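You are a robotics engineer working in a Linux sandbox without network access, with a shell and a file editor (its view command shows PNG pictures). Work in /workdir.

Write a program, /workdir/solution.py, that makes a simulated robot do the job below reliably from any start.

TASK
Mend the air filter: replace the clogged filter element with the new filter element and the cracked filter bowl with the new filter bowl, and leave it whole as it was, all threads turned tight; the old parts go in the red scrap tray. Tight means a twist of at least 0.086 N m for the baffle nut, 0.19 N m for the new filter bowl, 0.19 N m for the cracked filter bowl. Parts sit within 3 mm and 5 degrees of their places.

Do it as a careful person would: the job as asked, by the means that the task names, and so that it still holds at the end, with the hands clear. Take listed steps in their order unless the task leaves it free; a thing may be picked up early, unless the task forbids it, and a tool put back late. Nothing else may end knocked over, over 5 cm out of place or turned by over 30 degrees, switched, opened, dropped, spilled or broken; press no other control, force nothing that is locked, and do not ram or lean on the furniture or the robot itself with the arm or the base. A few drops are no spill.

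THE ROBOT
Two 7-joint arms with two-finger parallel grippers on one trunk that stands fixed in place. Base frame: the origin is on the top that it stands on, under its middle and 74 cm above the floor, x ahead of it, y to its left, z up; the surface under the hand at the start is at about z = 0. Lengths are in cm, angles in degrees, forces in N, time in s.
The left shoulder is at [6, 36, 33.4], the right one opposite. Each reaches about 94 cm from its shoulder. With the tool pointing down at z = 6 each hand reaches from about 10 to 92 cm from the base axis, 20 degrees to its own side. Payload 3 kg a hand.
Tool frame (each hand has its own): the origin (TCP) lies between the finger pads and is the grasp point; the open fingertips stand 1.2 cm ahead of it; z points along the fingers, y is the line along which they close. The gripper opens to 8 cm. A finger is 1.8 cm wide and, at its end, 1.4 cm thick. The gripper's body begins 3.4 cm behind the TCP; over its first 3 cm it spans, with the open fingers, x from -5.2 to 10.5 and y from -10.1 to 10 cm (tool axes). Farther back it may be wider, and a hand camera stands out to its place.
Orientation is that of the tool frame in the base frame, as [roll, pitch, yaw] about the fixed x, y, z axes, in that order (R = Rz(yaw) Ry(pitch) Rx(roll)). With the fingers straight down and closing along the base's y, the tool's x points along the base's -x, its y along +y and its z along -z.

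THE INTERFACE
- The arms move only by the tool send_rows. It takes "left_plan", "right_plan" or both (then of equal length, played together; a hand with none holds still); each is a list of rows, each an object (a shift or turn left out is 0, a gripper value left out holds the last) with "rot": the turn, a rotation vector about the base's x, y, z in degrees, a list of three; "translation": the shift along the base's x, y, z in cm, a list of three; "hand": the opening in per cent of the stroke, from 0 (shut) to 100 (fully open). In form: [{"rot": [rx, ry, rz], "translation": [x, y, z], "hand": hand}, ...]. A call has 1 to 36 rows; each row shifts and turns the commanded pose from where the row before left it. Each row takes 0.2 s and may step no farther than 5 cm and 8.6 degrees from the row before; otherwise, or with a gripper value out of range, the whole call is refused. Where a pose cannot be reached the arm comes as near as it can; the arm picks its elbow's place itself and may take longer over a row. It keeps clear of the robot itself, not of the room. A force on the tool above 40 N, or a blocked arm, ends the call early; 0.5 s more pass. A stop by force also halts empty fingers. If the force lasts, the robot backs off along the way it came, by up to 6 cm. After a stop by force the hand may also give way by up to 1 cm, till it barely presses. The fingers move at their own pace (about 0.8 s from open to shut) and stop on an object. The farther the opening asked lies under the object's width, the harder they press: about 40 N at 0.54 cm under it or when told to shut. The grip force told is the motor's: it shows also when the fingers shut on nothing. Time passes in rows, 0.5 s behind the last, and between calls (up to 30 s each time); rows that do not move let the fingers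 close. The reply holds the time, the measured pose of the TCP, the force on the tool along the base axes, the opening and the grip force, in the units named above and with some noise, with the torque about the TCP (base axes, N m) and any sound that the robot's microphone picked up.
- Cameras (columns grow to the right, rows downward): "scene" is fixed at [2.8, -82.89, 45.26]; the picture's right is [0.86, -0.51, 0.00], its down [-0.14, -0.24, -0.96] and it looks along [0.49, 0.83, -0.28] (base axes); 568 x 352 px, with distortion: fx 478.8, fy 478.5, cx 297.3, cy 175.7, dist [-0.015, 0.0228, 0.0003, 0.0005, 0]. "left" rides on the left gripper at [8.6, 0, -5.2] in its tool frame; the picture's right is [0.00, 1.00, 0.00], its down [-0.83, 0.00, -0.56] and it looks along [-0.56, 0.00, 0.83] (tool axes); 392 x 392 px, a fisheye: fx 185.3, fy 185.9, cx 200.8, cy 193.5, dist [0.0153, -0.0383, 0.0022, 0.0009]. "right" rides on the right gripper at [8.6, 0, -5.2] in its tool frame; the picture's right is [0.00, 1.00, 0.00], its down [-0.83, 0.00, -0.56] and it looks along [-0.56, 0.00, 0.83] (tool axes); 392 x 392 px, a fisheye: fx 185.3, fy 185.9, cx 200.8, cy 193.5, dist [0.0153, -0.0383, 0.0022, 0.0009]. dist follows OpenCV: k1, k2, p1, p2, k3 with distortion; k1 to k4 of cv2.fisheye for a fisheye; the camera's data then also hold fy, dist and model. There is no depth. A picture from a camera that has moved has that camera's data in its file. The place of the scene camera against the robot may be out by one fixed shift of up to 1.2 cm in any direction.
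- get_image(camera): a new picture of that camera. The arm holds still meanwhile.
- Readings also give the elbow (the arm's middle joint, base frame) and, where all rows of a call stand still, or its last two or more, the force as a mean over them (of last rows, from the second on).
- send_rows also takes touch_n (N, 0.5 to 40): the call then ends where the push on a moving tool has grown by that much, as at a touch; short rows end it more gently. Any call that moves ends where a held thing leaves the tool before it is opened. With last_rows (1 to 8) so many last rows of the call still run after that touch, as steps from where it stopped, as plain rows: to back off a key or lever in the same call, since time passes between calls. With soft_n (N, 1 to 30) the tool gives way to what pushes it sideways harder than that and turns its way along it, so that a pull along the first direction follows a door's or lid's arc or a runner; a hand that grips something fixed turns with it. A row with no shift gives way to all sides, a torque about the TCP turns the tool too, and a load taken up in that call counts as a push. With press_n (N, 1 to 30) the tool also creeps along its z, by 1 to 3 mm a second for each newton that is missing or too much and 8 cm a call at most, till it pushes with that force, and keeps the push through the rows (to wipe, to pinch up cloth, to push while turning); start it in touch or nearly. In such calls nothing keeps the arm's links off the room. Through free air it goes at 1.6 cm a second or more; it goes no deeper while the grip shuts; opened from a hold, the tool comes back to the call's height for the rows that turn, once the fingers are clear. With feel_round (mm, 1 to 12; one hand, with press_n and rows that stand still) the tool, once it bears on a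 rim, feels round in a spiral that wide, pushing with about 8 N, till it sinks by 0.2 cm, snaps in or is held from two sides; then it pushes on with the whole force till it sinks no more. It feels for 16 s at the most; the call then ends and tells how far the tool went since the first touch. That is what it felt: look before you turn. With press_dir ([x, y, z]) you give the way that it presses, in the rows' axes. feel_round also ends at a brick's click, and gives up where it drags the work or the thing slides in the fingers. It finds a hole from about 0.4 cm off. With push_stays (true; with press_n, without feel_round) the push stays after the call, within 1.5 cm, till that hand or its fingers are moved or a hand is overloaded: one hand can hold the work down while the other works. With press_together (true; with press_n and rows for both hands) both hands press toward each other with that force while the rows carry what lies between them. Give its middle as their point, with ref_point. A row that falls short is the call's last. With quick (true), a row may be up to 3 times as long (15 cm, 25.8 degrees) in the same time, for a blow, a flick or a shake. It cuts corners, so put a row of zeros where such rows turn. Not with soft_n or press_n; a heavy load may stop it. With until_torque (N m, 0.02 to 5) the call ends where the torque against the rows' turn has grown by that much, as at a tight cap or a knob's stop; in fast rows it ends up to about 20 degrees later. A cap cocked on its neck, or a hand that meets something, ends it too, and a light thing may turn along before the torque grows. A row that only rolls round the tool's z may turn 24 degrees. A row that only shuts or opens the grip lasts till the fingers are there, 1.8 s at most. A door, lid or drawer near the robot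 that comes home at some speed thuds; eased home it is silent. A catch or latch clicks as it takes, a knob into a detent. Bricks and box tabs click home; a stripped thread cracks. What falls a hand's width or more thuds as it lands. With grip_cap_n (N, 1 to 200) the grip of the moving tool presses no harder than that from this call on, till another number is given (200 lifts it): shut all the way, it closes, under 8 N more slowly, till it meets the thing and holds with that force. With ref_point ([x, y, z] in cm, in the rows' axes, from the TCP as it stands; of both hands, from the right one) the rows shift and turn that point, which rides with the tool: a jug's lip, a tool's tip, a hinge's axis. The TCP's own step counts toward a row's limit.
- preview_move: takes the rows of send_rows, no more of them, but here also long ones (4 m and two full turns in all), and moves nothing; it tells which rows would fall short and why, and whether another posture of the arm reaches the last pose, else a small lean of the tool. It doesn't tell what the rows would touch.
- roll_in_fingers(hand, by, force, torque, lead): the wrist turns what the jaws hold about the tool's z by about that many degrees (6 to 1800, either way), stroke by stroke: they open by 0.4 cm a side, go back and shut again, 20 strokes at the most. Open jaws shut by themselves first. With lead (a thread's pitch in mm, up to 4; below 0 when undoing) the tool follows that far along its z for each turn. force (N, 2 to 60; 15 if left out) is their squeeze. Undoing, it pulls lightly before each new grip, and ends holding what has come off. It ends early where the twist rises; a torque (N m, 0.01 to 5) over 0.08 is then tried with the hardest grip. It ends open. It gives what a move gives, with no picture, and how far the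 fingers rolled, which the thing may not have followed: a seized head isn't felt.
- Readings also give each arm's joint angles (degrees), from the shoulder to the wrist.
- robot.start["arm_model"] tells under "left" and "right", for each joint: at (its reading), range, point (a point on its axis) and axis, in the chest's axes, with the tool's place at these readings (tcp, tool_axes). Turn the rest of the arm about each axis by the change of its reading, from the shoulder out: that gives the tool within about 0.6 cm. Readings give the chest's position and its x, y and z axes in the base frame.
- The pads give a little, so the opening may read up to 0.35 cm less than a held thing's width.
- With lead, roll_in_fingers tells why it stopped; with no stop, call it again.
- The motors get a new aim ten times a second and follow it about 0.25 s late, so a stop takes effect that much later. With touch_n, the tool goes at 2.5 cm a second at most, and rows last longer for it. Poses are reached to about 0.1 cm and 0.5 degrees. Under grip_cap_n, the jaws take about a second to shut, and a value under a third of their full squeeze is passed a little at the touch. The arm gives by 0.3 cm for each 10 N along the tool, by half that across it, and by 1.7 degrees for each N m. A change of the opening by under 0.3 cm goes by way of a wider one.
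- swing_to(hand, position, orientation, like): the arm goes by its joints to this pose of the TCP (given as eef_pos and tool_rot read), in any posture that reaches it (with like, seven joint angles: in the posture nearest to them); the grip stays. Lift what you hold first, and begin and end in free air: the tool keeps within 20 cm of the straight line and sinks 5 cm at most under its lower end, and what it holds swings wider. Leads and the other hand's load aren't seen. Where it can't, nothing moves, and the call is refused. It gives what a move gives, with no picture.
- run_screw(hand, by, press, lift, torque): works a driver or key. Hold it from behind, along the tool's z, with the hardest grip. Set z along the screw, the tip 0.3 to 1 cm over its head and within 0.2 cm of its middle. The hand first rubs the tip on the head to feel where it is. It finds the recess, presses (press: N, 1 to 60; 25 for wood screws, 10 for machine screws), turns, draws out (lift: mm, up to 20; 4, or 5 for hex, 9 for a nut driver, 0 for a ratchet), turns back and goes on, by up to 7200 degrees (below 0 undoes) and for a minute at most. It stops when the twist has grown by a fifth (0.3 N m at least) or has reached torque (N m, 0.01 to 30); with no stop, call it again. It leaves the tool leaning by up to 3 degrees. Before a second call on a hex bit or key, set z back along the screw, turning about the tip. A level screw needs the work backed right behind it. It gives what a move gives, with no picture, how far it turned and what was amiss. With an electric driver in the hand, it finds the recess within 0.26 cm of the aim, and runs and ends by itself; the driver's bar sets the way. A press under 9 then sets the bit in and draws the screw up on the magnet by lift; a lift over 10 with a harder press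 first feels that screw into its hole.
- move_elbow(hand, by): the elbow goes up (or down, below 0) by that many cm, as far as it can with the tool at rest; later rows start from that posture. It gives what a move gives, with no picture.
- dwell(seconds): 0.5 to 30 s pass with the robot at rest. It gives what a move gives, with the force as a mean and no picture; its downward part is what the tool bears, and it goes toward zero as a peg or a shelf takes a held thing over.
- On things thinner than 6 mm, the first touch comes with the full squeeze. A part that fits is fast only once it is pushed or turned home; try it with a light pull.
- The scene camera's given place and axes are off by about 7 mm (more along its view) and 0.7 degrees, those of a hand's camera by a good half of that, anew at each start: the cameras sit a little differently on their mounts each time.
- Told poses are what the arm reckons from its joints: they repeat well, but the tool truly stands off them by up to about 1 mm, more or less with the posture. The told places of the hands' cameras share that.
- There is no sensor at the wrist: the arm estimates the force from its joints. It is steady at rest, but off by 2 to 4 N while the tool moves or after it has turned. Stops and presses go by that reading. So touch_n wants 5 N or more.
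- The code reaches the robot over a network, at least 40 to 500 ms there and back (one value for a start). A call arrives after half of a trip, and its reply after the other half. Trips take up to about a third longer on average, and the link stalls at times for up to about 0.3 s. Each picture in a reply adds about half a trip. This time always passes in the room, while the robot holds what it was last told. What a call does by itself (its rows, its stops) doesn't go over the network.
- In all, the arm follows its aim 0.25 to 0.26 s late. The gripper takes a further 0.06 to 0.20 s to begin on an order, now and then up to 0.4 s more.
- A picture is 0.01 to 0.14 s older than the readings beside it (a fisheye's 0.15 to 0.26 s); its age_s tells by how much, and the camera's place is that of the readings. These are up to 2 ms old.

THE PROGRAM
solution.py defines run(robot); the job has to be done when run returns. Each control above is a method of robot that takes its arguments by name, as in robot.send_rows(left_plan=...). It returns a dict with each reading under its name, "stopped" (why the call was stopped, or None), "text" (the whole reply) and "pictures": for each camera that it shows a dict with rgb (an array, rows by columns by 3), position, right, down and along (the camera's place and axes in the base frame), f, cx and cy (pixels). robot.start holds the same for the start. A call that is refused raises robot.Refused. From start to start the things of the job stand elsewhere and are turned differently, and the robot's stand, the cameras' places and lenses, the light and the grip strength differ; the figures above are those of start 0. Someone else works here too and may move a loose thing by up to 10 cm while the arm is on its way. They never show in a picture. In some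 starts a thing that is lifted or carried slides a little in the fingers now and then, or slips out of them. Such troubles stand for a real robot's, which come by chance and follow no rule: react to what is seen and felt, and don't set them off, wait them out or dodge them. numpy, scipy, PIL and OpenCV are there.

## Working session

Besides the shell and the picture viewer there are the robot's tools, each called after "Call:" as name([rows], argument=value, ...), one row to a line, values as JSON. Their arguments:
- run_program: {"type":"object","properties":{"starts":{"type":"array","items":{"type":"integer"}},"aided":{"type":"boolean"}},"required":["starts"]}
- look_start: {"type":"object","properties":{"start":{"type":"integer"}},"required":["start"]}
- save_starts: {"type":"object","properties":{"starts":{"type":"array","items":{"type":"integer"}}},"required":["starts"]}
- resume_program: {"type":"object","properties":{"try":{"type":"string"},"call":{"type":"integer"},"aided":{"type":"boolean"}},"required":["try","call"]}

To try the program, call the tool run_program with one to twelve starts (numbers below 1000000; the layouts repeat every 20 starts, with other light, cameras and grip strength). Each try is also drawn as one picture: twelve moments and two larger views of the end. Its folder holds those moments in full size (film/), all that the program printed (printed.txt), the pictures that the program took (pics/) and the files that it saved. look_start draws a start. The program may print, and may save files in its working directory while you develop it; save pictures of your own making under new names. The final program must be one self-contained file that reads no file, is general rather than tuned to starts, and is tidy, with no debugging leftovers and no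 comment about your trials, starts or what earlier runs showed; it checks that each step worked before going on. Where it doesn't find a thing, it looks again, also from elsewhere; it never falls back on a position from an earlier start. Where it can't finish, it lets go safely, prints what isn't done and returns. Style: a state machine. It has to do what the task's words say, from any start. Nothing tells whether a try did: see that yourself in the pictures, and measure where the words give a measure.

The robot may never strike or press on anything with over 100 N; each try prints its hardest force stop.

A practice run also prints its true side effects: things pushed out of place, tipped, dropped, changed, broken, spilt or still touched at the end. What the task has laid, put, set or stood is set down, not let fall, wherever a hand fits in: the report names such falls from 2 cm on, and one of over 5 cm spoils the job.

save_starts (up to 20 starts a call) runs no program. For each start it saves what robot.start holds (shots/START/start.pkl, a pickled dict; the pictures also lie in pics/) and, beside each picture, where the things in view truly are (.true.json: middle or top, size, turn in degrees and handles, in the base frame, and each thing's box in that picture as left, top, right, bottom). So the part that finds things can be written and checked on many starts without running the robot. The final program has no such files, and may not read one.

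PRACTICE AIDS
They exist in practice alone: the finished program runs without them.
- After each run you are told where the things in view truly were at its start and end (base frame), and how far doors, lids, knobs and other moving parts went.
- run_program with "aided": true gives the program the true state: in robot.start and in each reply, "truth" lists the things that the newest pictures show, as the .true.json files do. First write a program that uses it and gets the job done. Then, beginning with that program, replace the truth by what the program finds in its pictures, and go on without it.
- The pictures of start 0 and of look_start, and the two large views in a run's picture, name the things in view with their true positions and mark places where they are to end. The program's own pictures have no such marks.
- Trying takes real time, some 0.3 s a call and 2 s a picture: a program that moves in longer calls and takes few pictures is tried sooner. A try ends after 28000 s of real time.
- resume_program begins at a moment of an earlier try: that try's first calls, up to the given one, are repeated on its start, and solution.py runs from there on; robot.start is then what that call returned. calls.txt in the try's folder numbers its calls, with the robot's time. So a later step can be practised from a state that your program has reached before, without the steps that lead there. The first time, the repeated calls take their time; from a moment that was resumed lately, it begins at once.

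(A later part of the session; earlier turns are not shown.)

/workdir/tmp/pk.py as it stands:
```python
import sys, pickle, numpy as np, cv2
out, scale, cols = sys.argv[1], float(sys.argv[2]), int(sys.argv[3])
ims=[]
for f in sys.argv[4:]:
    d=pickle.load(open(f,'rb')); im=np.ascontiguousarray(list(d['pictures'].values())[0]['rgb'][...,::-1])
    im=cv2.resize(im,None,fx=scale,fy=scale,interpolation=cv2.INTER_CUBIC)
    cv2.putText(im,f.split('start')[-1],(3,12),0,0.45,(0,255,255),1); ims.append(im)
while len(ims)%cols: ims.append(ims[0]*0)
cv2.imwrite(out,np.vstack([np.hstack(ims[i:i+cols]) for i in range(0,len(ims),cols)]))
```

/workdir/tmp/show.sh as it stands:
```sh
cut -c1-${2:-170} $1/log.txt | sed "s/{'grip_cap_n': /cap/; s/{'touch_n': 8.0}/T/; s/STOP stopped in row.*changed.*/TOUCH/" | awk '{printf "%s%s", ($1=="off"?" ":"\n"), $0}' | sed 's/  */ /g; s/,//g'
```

Call:
run_program(starts=[203,221,222,223,225,226,229,230,232,234,235,236], aided=true)

```text
start 203: the program ran to its end; ended at 654 s after 309 calls; force stops 0; side effects: none; picture: runs/030_start203/film.png
truly, at the start (base frame, cm): new filter bowl middle [37.6, 7.8, 4.3], turned 154.0 degrees; cracked filter bowl middle [27.0, 11.0, 13.3], turned -90.0 degrees; red scrap tray top [38.6, -12.3, 0.4], turned 100.0 degrees; leaflet middle [57.2, 22.7, 13.3], turned -86.0 degrees; red scrap tray middle [38.6, -12.3, 1.3], turned 100.0 degrees
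truly, at the end (base frame, cm): new filter element middle [27.0, 11.0, 12.0], turned -97.0 degrees; baffle nut middle [27.0, 11.0, 14.4], turned -19.0 degrees; new filter bowl middle [27.0, 11.0, 13.3], turned 36.0 degrees; clogged filter element middle [39.2, -14.7, 1.7], turned 180.0 degrees; cracked filter bowl middle [40.8, -8.5, 4.7], turned 47.0 degrees; red scrap tray top [38.6, -12.3, 0.4], turned 100.0 degrees; red scrap tray middle [38.6, -12.3, 1.3], turned 100.0 degrees
   1.3 ]
^ce(15) #SLID p016 clogged filter element [ 0.21 -0.1  -0.03] 87
search found lean90 [ 39.3 -14.7] (true 90 [39.2, -14.7, 1.7]) moved #OFF p020 clogged filter element [ 0.05 -1.56  1.3 ]
#OFF p021 clogged filter element [ 0.05 -1.56  1.3 ]
^cb #OFF p023 clogged filter element [ 0.05 -1.56  1.3 ]
#OFF p024 clogged filter element [ 0.05 -1.56  1.3 ]
#OFF p025 clogged filter element [ 0.05 -1.56  1.3 ]
 148  297.2 r n19 [11.52, 2.52, 9.11] yaw 60 tilt 0 F [0.7, 0.6, -0.2] Tz -0.18 w 5.22 0.1 {'touch_n': 8.0}  {'right hand out of reach, approached as far as the arm can': "row 6 (row 6: the arm would meet the robot's body; short by 0.5 cm and 0.0 degrees)"}
Trouble: the fingers do not get round the new filter element
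#OFF p026 clogged filter element [ 0.05 -1.56  1.3 ]
 155  306.6 r n19 [11.46, 2.55, 8.08] yaw -180 tilt 0 F [-0.7, -1.8, -0.1] Tz 0.08 w 5.22 0.0 {'touch_n': 8.0}  {'right hand out of reach, approached as far as the arm can': "row 8 (row 8: the arm would meet the robot's body; short by 0.4 cm and 0.0 degrees)"}
Trouble: the fingers do not get round the new filter element
 162  315.5 r n19 [11.45, 2.43, 8.0] yaw -150 tilt 0 F [1.8, 0.4, -0.8] Tz 0.02 w 5.22 0.1 {'touch_n': 8.0}  {'right hand out of reach, approached as far as the arm can': "row 8 (row 8: the arm would meet the robot's body; short by 0.4 cm and 0.0 degrees)"}
Trouble: the fingers do not get round the new filter element
#OFF p031 clogged filter element [ 0.05 -1.56  1.3 ]
 169  325.9 r n19 [11.61, 2.53, 8.18] yaw -15 tilt -0 F [0.7, -1.0, -0.1] Tz 0.23 w 5.22 0.0 {'touch_n': 8.0}  {'right hand out of reach, approached as far as the arm can': "row 8 (row 8: the arm would meet the robot's body; short by 0.5 cm and 0.0 degrees)"}
Trouble: the fingers do not get round the new filter element
#OFF p032 clogged filter element [ 0.05 -1.56  1.3 ]
 176  335.8 r n19 [11.48, 2.51, 8.16] yaw 135 tilt -0 F [-0.7, 0.4, 1.3] Tz -0.05 w 5.22 0.1 {'touch_n': 8.0}  {'right hand out of reach, approached as far as the arm can': "row 8 (row 8: the arm would meet the robot's body; short by 0.5 cm and 0.0 degrees)"}
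Trouble: the fingers do not get round the new filter element
#OFF p035 clogged filter element [ 0.05 -1.56  1.3 ]
^ne(-15) #OFF p037 clogged filter element [ 0.05 -1.56  1.3 ]
#OFF p038 clogged filter element [ 0.05 -1.56  1.3 ]
#OFF p039 clogged filter element [ 0.05 -1.56  1.3 ]
^ne h-0.04 #OFF p042 clogged filter element [ 0.05 -1.56  1.3 ]
^bn h0.02 ^nb h0.06 The filter is mended.

start 221: the program ran to its end; ended at 721 s after 261 calls; force stops 0; side effects: none; picture: runs/030_start221/film.png
truly, at the start (base frame, cm): new filter element middle [27.2, 5.0, 1.6], turned 61.0 degrees; new filter bowl middle [36.5, 12.4, 4.3], turned -98.0 degrees; cracked filter bowl middle [27.0, 21.0, 13.3], turned -90.0 degrees; red scrap tray top [27.0, -10.0, 0.4], turned -90.0 degrees; leaflet middle [54.0, 30.8, 13.3], turned -80.0 degrees; red scrap tray middle [27.0, -10.0, 1.3], turned -90.0 degrees
truly, at the end (base frame, cm): new filter element middle [27.0, 21.0, 12.0], turned -177.0 degrees; baffle nut middle [27.0, 21.0, 14.4], turned 174.0 degrees; new filter bowl middle [27.0, 21.0, 13.3], turned 160.0 degrees; clogged filter element middle [27.3, -7.7, 2.0], turned -90.0 degrees; cracked filter bowl middle [29.6, -11.9, 4.7], turned -13.0 degrees; red scrap tray top [27.0, -10.0, 0.4], turned -90.0 degrees; red scrap tray middle [27.0, -10.0, 1.3], turned -90.0 degrees
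^cb ^bn ^ce ^cb ^ne #DROP new filter element 0 14
 122  256.6 r n14 [26.96, 21.05, 19.05] yaw 90 tilt -0 F [-1.7, 0.4, -1.6] Tz -0.17 w 0.0 0.1   {'heard': 'thud'}
Trouble: the new filter element has left the fingers
search found lean90 [27.4 10. ] (true 90 [27.2, 9.8, 1.3]) #OFF p022 new filter element [-0.24 -1.52  1.8 ]
^ne(25) #SLID p023 new filter element [ 0.07 -0.01 -0.09] 160
search found lean0 [45.4 -2.9] (true 180 [45.4, -3.0, 1.6]) ^ne h-0.13 ^bn h-0.09 ^nb h0.02 The filter is mended.

start 222: the program ran to its end; ended at 628 s after 268 calls; force stops 0; side effects: none; picture: runs/030_start222/film.png
truly, at the start (base frame, cm): new filter element middle [26.3, 0.2, 1.6], turned 36.0 degrees; new filter bowl middle [17.1, -0.6, 4.3], turned -5.0 degrees; cracked filter bowl middle [32.0, 11.0, 13.3], turned -90.0 degrees; red scrap tray top [32.0, -20.0, 0.4], turned -90.0 degrees; leaflet middle [53.6, 13.9, 13.3], turned -75.0 degrees
truly, at the end (base frame, cm): new filter element middle [32.0, 11.0, 12.0], turned 81.0 degrees; baffle nut middle [32.0, 11.0, 14.4], turned 6.0 degrees; new filter bowl middle [32.0, 11.0, 13.3], turned -64.0 degrees; clogged filter element middle [31.5, -17.9, 1.7], turned 0.0 degrees; cracked filter bowl middle [34.4, -23.7, 4.7], turned 1.0 degrees; red scrap tray top [32.0, -20.0, 0.4], turned -90.0 degrees; leaflet middle [53.6, 13.9, 13.3], turned -75.0 degrees; red scrap tray middle [32.0, -20.0, 1.3], turned -90.0 degrees
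^cb ^bn ^ce #DROP clogged filter element 2 13
  86  214.2 r n13 [31.79, -17.49, 6.76] yaw 90 tilt 0 F [-0.8, 1.1, 1.5] Tz 0.17 w 0.0 0.2   {'heard': 'thud'}
Trouble: the clogged filter element has left the fingers
search found lean90 [32.1 -4.2] (true 90 [32.2, -4.3, 1.3]) #OFF p015 clogged filter element [-0.2  -1.46  1.3 ]
^ce #SLID p016 clogged filter element [ 0.11 -0.01 -0.  ] 91
search found lean90 [ 31.4 -17.9] (true 90 [31.5, -17.9, 1.7]) #OFF p020 clogged filter element [-0.07 -1.58  1.5 ]
^cb #OFF p022 clogged filter element [-0.07 -1.58  1.5 ]
#OFF p023 clogged filter element [-0.07 -1.58  1.5 ]
#OFF p024 clogged filter element [-0.07 -1.58  1.5 ]
^ne h0.03 #OFF p027 clogged filter element [-0.07 -1.58  1.5 ]
moved #OFF p029 clogged filter element [-0.07 -1.58  1.5 ]
^bn h0.06 #OFF p033 clogged filter element [-0.07 -1.58  1.5 ]
^nb  223  503.4 r n15 [19.68, 1.38, 23.08] yaw 106 tilt 0 F [0.2, -1.3, -0.9] Tz 0.04 w 0.0 0.1  STOP stopped in row 7 (right hand): the held thing left the tool; the commanded pose is now the measured one 
Trouble: the new filter bowl has left the fingers
#OFF p035 clogged filter element [-0.07 -1.58  1.5 ]
search found lean0 [18.1 -0.4] (true 0 [18.2, -0.4, 4.3]) ^nb h0.04 The filter is mended.

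start 223: the program ran to its end; ended at 689 s after 270 calls; force stops 0; side effects: none; picture: runs/030_start223/film.png
truly, at the start (base frame, cm): new filter bowl middle [37.6, 7.8, 4.3], turned 154.0 degrees; cracked filter bowl middle [27.0, 11.0, 13.3], turned -90.0 degrees; red scrap tray top [38.6, -12.3, 0.4], turned 100.0 degrees; leaflet middle [57.2, 22.7, 13.3], turned -86.0 degrees; red scrap tray middle [38.6, -12.3, 1.3], turned 100.0 degrees
truly, at the end (base frame, cm): new filter element middle [27.0, 11.0, 12.0], turned -8.0 degrees; baffle nut middle [27.0, 11.0, 14.4], turned -177.0 degrees; new filter bowl middle [27.0, 11.0, 13.3], turned 22.0 degrees; clogged filter element middle [38.7, -10.0, 2.0], turned -90.0 degrees; cracked filter bowl middle [36.7, -16.4, 4.7], turned 0.0 degrees; red scrap tray top [38.6, -12.3, 0.4], turned 100.0 degrees; red scrap tray middle [38.6, -12.3, 1.3], turned 100.0 degrees
^cb ^bn #SLID p008 baffle nut [-0.08  0.05  0.52] 0
^ce ^cb ^ne #DROP new filter element 1 8
 119  289.4 r n8 [27.01, 10.94, 19.09] yaw 90 tilt -0 F [0.5, 0.4, -0.7] Tz -0.06 w 1.57 0.1   {'heard': 'thud'}
Trouble: the new filter element has left the fingers
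search found lean90 [25.3  1.7] (true 90 [25.4, 1.8, 1.3]) #OFF p022 new filter element [ 0.07 -1.57  1.8 ]
^ne(25) #SLID p023 new filter element [-0.02  0.01 -0.04] 20
search found lean0 [ 45.  -30.8] (true 0 [44.9, -30.8, 1.6]) ^ne Trouble: the new filter element has left the fingers
 166  383.5 r n1 [44.84, -30.75, 11.5] yaw -180 tilt 0 F [1.7, -1.3, 1.2] Tz -0.05 w 0.0 12.8  STOP stopped in row 1 (right hand): the held thing left the tool; the commanded pose is now the measured one 
search found lean0 [ 45.1 -30.2] (true 0 [45.1, -30.3, 1.6]) ^ne h0.17 ^bn h0.05 ^nb h0.06 The filter is mended.

start 225: the program ran to its end; ended at 276 s after 116 calls; force stops 0; side effects: fr clogged was dropped, not set down; picture: runs/030_start225/film.png
truly, at the start (base frame, cm): new filter element middle [47.5, -17.5, 1.6], turned -129.0 degrees; new filter bowl middle [9.8, -2.9, 4.3], turned 68.0 degrees; cracked filter bowl middle [32.0, 6.0, 13.3], turned -90.0 degrees; red scrap tray top [32.0, -25.0, 0.4], turned -90.0 degrees; leaflet middle [50.3, 13.9, 13.3], turned -102.0 degrees; red scrap tray middle [32.0, -25.0, 1.3], turned -90.0 degrees
truly, at the end (base frame, cm): new filter element middle [47.5, -17.5, 1.6], turned -129.0 degrees; baffle nut middle [17.8, 17.9, 0.8], turned -173.0 degrees; new filter bowl middle [9.8, -2.9, 4.3], turned 68.0 degrees; clogged filter element middle [32.5, -2.4, 1.6], turned -116.0 degrees; cracked filter bowl middle [52.0, -32.0, 4.3], turned 1.0 degrees; red scrap tray top [32.0, -25.0, 0.4], turned -90.0 degrees; leaflet middle [50.3, 13.9, 13.3], turned -102.0 degrees; red scrap tray middle [32.0, -25.0, 1.3], turned -90.0 degrees
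^cb ^bn ^ce #DROP clogged filter element 3 17
  84  218.5 r n17 [35.36, -23.86, 6.73] yaw -0 tilt -0 F [2.8, -2.2, -0.5] Tz -0.03 w 0.0 21.9   {'heard': 'thud'}
Trouble: the clogged filter element has left the fingers
search found none (true 0 [32.5, -2.4, 1.6]) found lean0 [32.5 -2.4] (true 0 [32.5, -2.4, 1.6]) Trouble: the clogged filter element is out of reach
Trouble: the clogged filter element is out of reach
Trouble: the clogged filter element is out of reach
Trouble: the clogged filter element is out of reach
Trouble: the clogged filter element is out of reach
Trouble: the clogged filter element is out of reach
give_up Not done: scrap (clogged filter element)
Not done: scrap (cracked filter bowl)
Not done: seat (new filter element)
Not done: start thread (baffle nut)
Not done: tighten (baffle nut)
Not done: start thread (new filter bowl)
Not done: tighten (new filter bowl)
Not done: inspect (new filter bowl)

start 226: the program ran to its end; ended at 340 s after 168 calls; force stops 0; side effects: none; picture: runs/030_start226/film.png
truly, at the start (base frame, cm): new filter element middle [27.7, 1.2, 1.6], turned 23.0 degrees; new filter bowl middle [40.8, 0.5, 4.3], turned 75.0 degrees; cracked filter bowl middle [32.0, 16.0, 13.3], turned -90.0 degrees; red scrap tray top [32.0, -15.0, 0.4], turned -90.0 degrees; leaflet middle [65.3, 11.6, 13.3], turned -85.0 degrees; red scrap tray middle [32.0, -15.0, 1.3], turned -90.0 degrees
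truly, at the end (base frame, cm): new filter element middle [32.0, 16.0, 12.0], turned 23.0 degrees; baffle nut middle [34.5, -14.2, 1.2], turned 169.0 degrees; new filter bowl middle [40.8, 0.5, 4.3], turned 75.0 degrees; clogged filter element middle [29.7, -12.0, 2.0], turned -99.0 degrees; cracked filter bowl middle [34.7, -18.7, 4.7], turned -180.0 degrees; red scrap tray top [32.0, -15.0, 0.4], turned -90.0 degrees; red scrap tray middle [32.0, -15.0, 1.3], turned -90.0 degrees
^cb ^bn ^ce ^cb ^ne h-0.16 ^bn #DROP baffle nut 6 15
 147  314.4 r n15 [31.92, 16.04, 18.45] yaw -180 tilt 0 F [0.8, -0.2, -0.6] Tz 0.04 w 0.0 0.1   {'heard': 'thud'}
Trouble: the baffle nut has left the fingers
#OFF p021 clogged filter element [ 2.12 -0.75  0.  ]
search found lean180 [ 34.6 -14. ] (true 180 [34.5, -14.2, 1.2]) Trouble: the baffle nut is out of reach
#OFF p025 baffle nut [0.08 0.16 1.6 ]
#OFF p025 clogged filter element [ 2.12 -0.75  0.  ]
Trouble: the baffle nut is out of reach
#OFF p026 baffle nut [0.08 0.16 1.6 ]
#OFF p026 clogged filter element [ 2.12 -0.75  0.  ]
Trouble: the baffle nut is out of reach
#OFF p027 baffle nut [0.08 0.16 1.6 ]
#OFF p027 clogged filter element [ 2.12 -0.75  0.  ]
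Trouble: the baffle nut is out of reach
#OFF p028 baffle nut [0.08 0.16 1.6 ]
#OFF p028 clogged filter element [ 2.12 -0.75  0.  ]
Trouble: the baffle nut is out of reach
#OFF p029 baffle nut [0.08 0.16 1.6 ]
#OFF p029 clogged filter element [ 2.12 -0.75  0.  ]
Trouble: the baffle nut is out of reach
give_up Not done: start thread (baffle nut)
Not done: tighten (baffle nut)
Not done: start thread (new filter bowl)
Not done: tighten (new filter bowl)
Not done: inspect (new filter bowl)

start 229: the program ran to its end; ended at 605 s after 230 calls; force stops 0; side effects: none; picture: runs/030_start229/film.png
truly, at the start (base frame, cm): new filter element middle [11.6, 11.7, 1.6], turned -61.0 degrees; new filter bowl middle [34.8, 8.8, 4.3], turned -110.0 degrees; cracked filter bowl middle [22.0, 16.0, 13.3], turned -90.0 degrees; red scrap tray top [30.3, -9.7, 0.4], turned -16.0 degrees; leaflet middle [52.4, 13.7, 13.3], turned -87.0 degrees; red scrap tray middle [30.3, -9.7, 1.3], turned -16.0 degrees
truly, at the end (base frame, cm): new filter element middle [22.0, 16.0, 12.0], turned 14.0 degrees; baffle nut middle [22.0, 16.0, 14.4], turned 2.0 degrees; new filter bowl middle [22.0, 16.0, 13.3], turned 118.0 degrees; clogged filter element middle [29.6, -11.9, 2.0], turned -90.0 degrees; cracked filter bowl middle [34.2, -8.9, 4.7], turned 2.0 degrees; red scrap tray top [30.3, -9.7, 0.4], turned -16.0 degrees; red scrap tray middle [30.3, -9.7, 1.3], turned -16.0 degrees; leaflet middle [52.4, 13.7, 13.3], turned -87.0 degrees
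^cb ^bn #SLID p008 baffle nut [0.06 0.14 0.54] 0
^ce ^cb #SLID p014 cracked filter bowl [0.29 0.02 0.02] 0
^ne h0.14 ^bn #DROP baffle nut 0 15
 145  333.3 r n15 [21.86, 16.09, 18.45] yaw 180 tilt 0 F [-1.1, 0.9, -0.1] Tz -0.01 w 0.0 31.1   {'heard': 'thud'}
Trouble: the baffle nut has left the fingers
search found lean0 [ 40.2 -31.8] (true 0 [40.1, -31.8, 0.8]) ^bn h0.12 ^nb h0.10 The filter is mended.

start 230: the program ran to its end; ended at 631 s after 233 calls; force stops 0; side effects: none; picture: runs/030_start230/film.png
truly, at the start (base frame, cm): new filter element middle [29.4, 17.2, 1.6], turned -103.0 degrees; new filter bowl middle [50.8, -11.1, 4.3], turned -3.0 degrees; cracked filter bowl middle [32.0, 6.0, 13.3], turned -90.0 degrees; red scrap tray top [27.6, -17.8, 0.4], turned -104.0 degrees; leaflet middle [50.6, 17.5, 13.3], turned -93.0 degrees; red scrap tray middle [27.6, -17.8, 1.3], turned -104.0 degrees
truly, at the end (base frame, cm): new filter element middle [32.0, 6.0, 12.0], turned 32.0 degrees; baffle nut middle [32.0, 6.0, 14.4], turned -9.0 degrees; new filter bowl middle [32.0, 6.0, 13.3], turned -91.0 degrees; clogged filter element middle [30.8, -14.4, 2.0], turned -105.0 degrees; cracked filter bowl middle [28.4, -19.8, 4.7], turned -65.0 degrees; red scrap tray top [27.6, -17.8, 0.4], turned -104.0 degrees; red scrap tray middle [27.6, -17.8, 1.3], turned -104.0 degrees; leaflet middle [50.6, 17.5, 13.3], turned -93.0 degrees
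^cb ^bn ^ce ^cb(-15) #DROP cracked filter bowl 0 7
Trouble: the cracked filter bowl has left the fingers
search found lean0 [ 44. -25.] (true 0 [44.0, -25.1, 4.3]) ^cb(-15) ^ne h0.06 ^bn h0.00 ^nb h0.01 The filter is mended.

start 232: the program ran to its end; ended at 606 s after 261 calls; force stops 0; side effects: none; picture: runs/030_start232/film.png
truly, at the start (base frame, cm): new filter element middle [22.4, 19.5, 1.6], turned 171.0 degrees; new filter bowl middle [33.9, 33.2, 4.3], turned -178.0 degrees; cracked filter bowl middle [32.0, 21.0, 13.3], turned -90.0 degrees; red scrap tray top [32.0, -10.0, 0.4], turned -90.0 degrees; leaflet middle [58.1, 31.0, 13.3], turned -111.0 degrees; red scrap tray middle [32.0, -10.0, 1.3], turned -90.0 degrees
truly, at the end (base frame, cm): new filter element middle [32.0, 21.0, 12.0], turned -114.0 degrees; baffle nut middle [32.0, 21.0, 14.4], turned 179.0 degrees; new filter bowl middle [32.0, 21.0, 13.3], turned -39.0 degrees; clogged filter element middle [31.9, -7.7, 2.0], turned -96.0 degrees; cracked filter bowl middle [34.5, -13.5, 4.7], turned 1.0 degrees; red scrap tray top [32.0, -10.0, 0.4], turned -90.0 degrees; red scrap tray middle [32.0, -10.0, 1.3], turned -90.0 degrees
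^cb ^bn ^ce #DROP clogged filter element 0 13
Trouble: the clogged filter element has left the fingers
search h-0.09 ^ce ^cb ^ne(15) ^ne h-0.01 ^bn h0.00 ^nb h-0.04 The filter is mended.

start 234: the program ran to its end; ended at 383 s after 194 calls; force stops 0; side effects: fr clogged is still touched; picture: runs/030_start234/film.png
truly, at the start (base frame, cm): new filter element middle [1.5, 10.1, 1.6], turned 51.0 degrees; new filter bowl middle [18.1, -2.0, 4.3], turned 71.0 degrees; cracked filter bowl middle [17.0, 11.0, 13.3], turned -90.0 degrees; red scrap tray top [17.0, -20.0, 0.4], turned -90.0 degrees; leaflet middle [45.0, 14.6, 13.3], turned -79.0 degrees
truly, at the end (base frame, cm): new filter element middle [1.5, 10.1, 1.6], turned 51.0 degrees; baffle nut middle [44.0, -32.0, 0.8], turned -169.0 degrees; new filter bowl middle [18.1, -2.0, 4.3], turned 71.0 degrees; clogged filter element middle [30.0, 41.9, 74.6], turned 149.0 degrees; cracked filter bowl middle [36.0, -20.0, 4.3], turned 98.0 degrees; red scrap tray top [17.0, -20.0, 0.4], turned -90.0 degrees; leaflet middle [45.0, 14.6, 13.3], turned -79.0 degrees; red scrap tray middle [17.0, -20.0, 1.3], turned -90.0 degrees
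^cb   39   86.3 r n2 [17.04, 11.01, 22.17] yaw -180 tilt 0 F [1.0, -1.9, 0.8] Tz -0.05 w 0.68 0.0  STOP stopped in row 2 (right hand): the held thing left the tool; the commanded pose is now the measured one 
Trouble: the cracked filter bowl has left the fingers
search h0.62 ^cb ^bn ^ce(-30) #DROP clogged filter element 3 12
 124  262.5 r n12 [17.29, -15.9, 6.8] yaw 90 tilt -30 F [-1.0, -1.6, 0.5] Tz 0.15 w 0.0 0.1   {'heard': 'thud, thud'}
Trouble: the clogged filter element has left the fingers
search found lean90 [10.4  1.7] (true 90 [10.5, 1.5, 1.3]) #OFF p027 clogged filter element [-0.5  -1.75  1.8 ]
^ceL #SLID p028 clogged filter element [-0.57 -0.05  0.01] 90
search h? The clogged filter element is not to be seen.
give_up Not done: scrap (clogged filter element)
Not done: scrap (cracked filter bowl)
Not done: seat (new filter element)
Not done: start thread (baffle nut)
Not done: tighten (baffle nut)
Not done: start thread (new filter bowl)
Not done: tighten (new filter bowl)
Not done: inspect (new filter bowl)

start 235: the program ran to its end; ended at 230 s after 105 calls; force stops 0; side effects: fr clogged was dropped, not set down; picture: runs/030_start235/film.png
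truly, at the start (base frame, cm): new filter element middle [37.0, 2.8, 1.6], turned 5.0 degrees; new filter bowl middle [37.7, -4.5, 4.3], turned -104.0 degrees; cracked filter bowl middle [27.0, 6.0, 13.3], turned -90.0 degrees; red scrap tray top [32.2, -19.7, 0.4], turned 103.0 degrees; leaflet middle [58.1, 18.1, 13.3], turned -81.0 degrees; red scrap tray middle [32.2, -19.7, 1.3], turned 103.0 degrees
truly, at the end (base frame, cm): new filter element middle [37.0, 2.8, 1.6], turned 5.0 degrees; baffle nut middle [50.1, -32.1, 0.8], turned -170.0 degrees; new filter bowl middle [37.8, -4.5, 4.3], turned -104.0 degrees; clogged filter element middle [31.7, -5.8, 1.3], turned -47.0 degrees; cracked filter bowl middle [52.0, -18.0, 4.3], turned 2.0 degrees; red scrap tray top [32.2, -19.7, 0.4], turned 103.0 degrees; red scrap tray middle [32.2, -19.7, 1.3], turned 103.0 degrees; leaflet middle [58.1, 18.1, 13.3], turned -81.0 degrees
^cb ^bn ^ce #DROP clogged filter element 1 13
  84  203.8 r n13 [34.18, -19.38, 6.79] yaw 30 tilt -0 F [2.4, 0.1, 1.4] Tz -0.04 w 0.02 0.1   {'heard': 'thud'}
Trouble: the clogged filter element has left the fingers
search found lean90 [31.8 -5.9] (true 90 [31.7, -5.8, 1.3]) Trouble: the clogged filter element is out of reach
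#OFF p014 clogged filter element [-1.09 -1.14  1.6 ]
Trouble: the clogged filter element is out of reach
#OFF p015 clogged filter element [-1.09 -1.14  1.6 ]
Trouble: the clogged filter element is out of reach
#OFF p016 clogged filter element [-1.09 -1.14  1.6 ]
Trouble: the clogged filter element is out of reach
#OFF p017 clogged filter element [-1.09 -1.14  1.6 ]
Trouble: the clogged filter element is out of reach
#OFF p018 clogged filter element [-1.09 -1.14  1.6 ]
Trouble: the clogged filter element is out of reach
give_up Not done: scrap (clogged filter element)
Not done: scrap (cracked filter bowl)
Not done: seat (new filter element)
Not done: start thread (baffle nut)
Not done: tighten (baffle nut)
Not done: start thread (new filter bowl)
Not done: tighten (new filter bowl)
Not done: inspect (new filter bowl)

start 236: the program ran to its end; ended at 313 s after 146 calls; force stops 0; side effects: none; picture: runs/030_start236/film.png
truly, at the start (base frame, cm): new filter element middle [15.9, -3.4, 1.6], turned 117.0 degrees; new filter bowl middle [24.1, 4.2, 4.3], turned 30.0 degrees; cracked filter bowl middle [12.0, 6.0, 13.3], turned -90.0 degrees; red scrap tray top [7.7, -17.3, 0.4], turned 91.0 degrees; leaflet middle [40.8, 7.4, 13.3], turned -84.0 degrees
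truly, at the end (base frame, cm): new filter element middle [15.9, -3.4, 1.6], turned 117.0 degrees; new filter bowl middle [24.1, 4.2, 4.3], turned 30.0 degrees; clogged filter element middle [8.0, -19.7, 2.0], turned -60.0 degrees; cracked filter bowl middle [10.7, -13.9, 4.7], turned 0.0 degrees; red scrap tray top [7.7, -17.3, 0.4], turned 91.0 degrees; red scrap tray middle [7.7, -17.3, 1.3], turned 91.0 degrees; leaflet middle [40.8, 7.4, 13.3], turned -84.0 degrees
^cb ^bn ^ceL moved Trouble: the cracked filter bowl is not where it was
search found lean0 [ 36.4 -33.6] (true 0 [36.3, -33.8, 4.3]) ^cb(-30) Trouble: the new filter element is out of reach
Trouble: the new filter element is out of reach
Trouble: the new filter element is out of reach
Trouble: the new filter element is out of reach
Trouble: the new filter element is out of reach
Trouble: the new filter element is out of reach
give_up Not done: seat (new filter element)
Not done: start thread (baffle nut)
Not done: tighten (baffle nut)
Not done: start thread (new filter bowl)
Not done: tighten (new filter bowl)
Not done: inspect (new filter bowl)
```

```bash
cd /workdir; sh tmp/show.sh runs/030_start234 150 | sed -n '/PIC p027/,/PIC p030/p' | cut -c1-120 | head -24; ls runs/030_start236/p0*.pkl | tail -1; python3 tmp/pk.py tmp/a.png 1.0 3 runs/030_start234/p0{27,28,29}.pkl $(ls runs/030_start225/p0*.pkl | tail -1) $(ls runs/030_start235/p0*.pkl | tail -1) $(ls runs/030_start226/p0*.pkl | tail -1)
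```

```text
 147 PIC p027 look [10.5 1.5 1.3] tilt 90 z [-0.5 3.1]
 -> look False [-0.5 -1.75 1.8 ] 
#OFF p027 clogged filter element [-0.5 -1.75 1.8 ]
 148 314.7 l n1 [10.52 1.25 11.45] yaw -165 tilt -0 F [0.7 2.4 0.4] Tz 0.37 w 6.0 0.1 
 149 319.3 l n20 [10.57 1.23 1.71] yaw -165 tilt 0 F [-1.0 0.8 0.4] Tz 0.09 w 6.0 0.1 T 
 150 321.4 l n2 [10.57 1.24 1.71] yaw -165 tilt 0 F [-0.7 0.6 1.4] Tz 0.08 w 3.99 12.7 cap15} 
 151 322.6 l n3 [10.61 1.25 2.71] yaw -165 tilt -0 F [0.1 0.3 -1.6] Tz 0.18 w 3.99 12.9 
 152 323.8 l n3 [10.59 1.28 11.44] yaw -165 tilt -0 F [-1.2 -0.6 -1.7] Tz 0.1 w 3.99 12.8 
 154 327.0 l n12 [17.25 -18.9 6.12] yaw -90 tilt 0 F [0.3 -0.7 -0.7] Tz -0.1 w 3.96 11.6 
#SLID p028 clogged filter element [-0.57 -0.05 0.01] 90
 155 PIC p028 look [17.2 -18.8 5.7] tilt 90 z [4.0 7.4] INHAND [-0.57 -0.05 0.01]
 -> look False 
 156 329.8 l n6 [17.19 -18.86 3.26] yaw -90 tilt -0 F [0.0 0.1 0.0] Tz -0.07 w 3.96 12.0 T 
 157 332.2 l n9 [17.22 -18.87 2.11] yaw -90 tilt -0 F [-0.7 0.6 3.4] Tz 0.25 w 3.96 11.9 T 
 158 333.0 l n1 [17.22 -18.88 2.11] yaw -90 tilt -0 F [-0.7 0.3 3.6] Tz 0.29 w 3.96 12.1 
 159 334.1 l n3 [17.3 -18.82 11.51] yaw -90 tilt -0 F [-0.1 -0.3 -0.8] Tz 0.41 w 3.96 11.7 
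== search clogged filter element cpu 22
 161 338.8 l n20 [30.01 0.0 40.02] yaw -0 tilt 0 F [-0.9 -1.1 0.9] Tz -0.43 w 3.96 12.3 
 162 343.2 l n19 [29.9 42.02 75.01] yaw -0 tilt 0 F [-1.6 -0.3 -0.1] Tz -0.45 w 3.96 12.5 
 163 344.8 l n0 [29.95 41.97 74.97] yaw -0 tilt -0 F [-1.2 -0.5 0.3] Tz -0.3 w 3.96 11.7 
 164 347.1 r n0 [29.99 -41.97 75.01] yaw -0 tilt 0 F [-2.2 1.1 -0.2] Tz 0.46 w 8.0 0.1 
 165 351.1 r n17 [29.96 -0.02 39.99] yaw 0 tilt 0 F [-1.8 -0.4 -1.3] Tz 0.33 w 8.0 0.1 
 166 PIC p029 search [30.0 42.0 74.6] tilt 90 z [72.9 76.3]
 -> find_lost 1 none [0. 0. 1.]
runs/030_start236/p025.pkl
```

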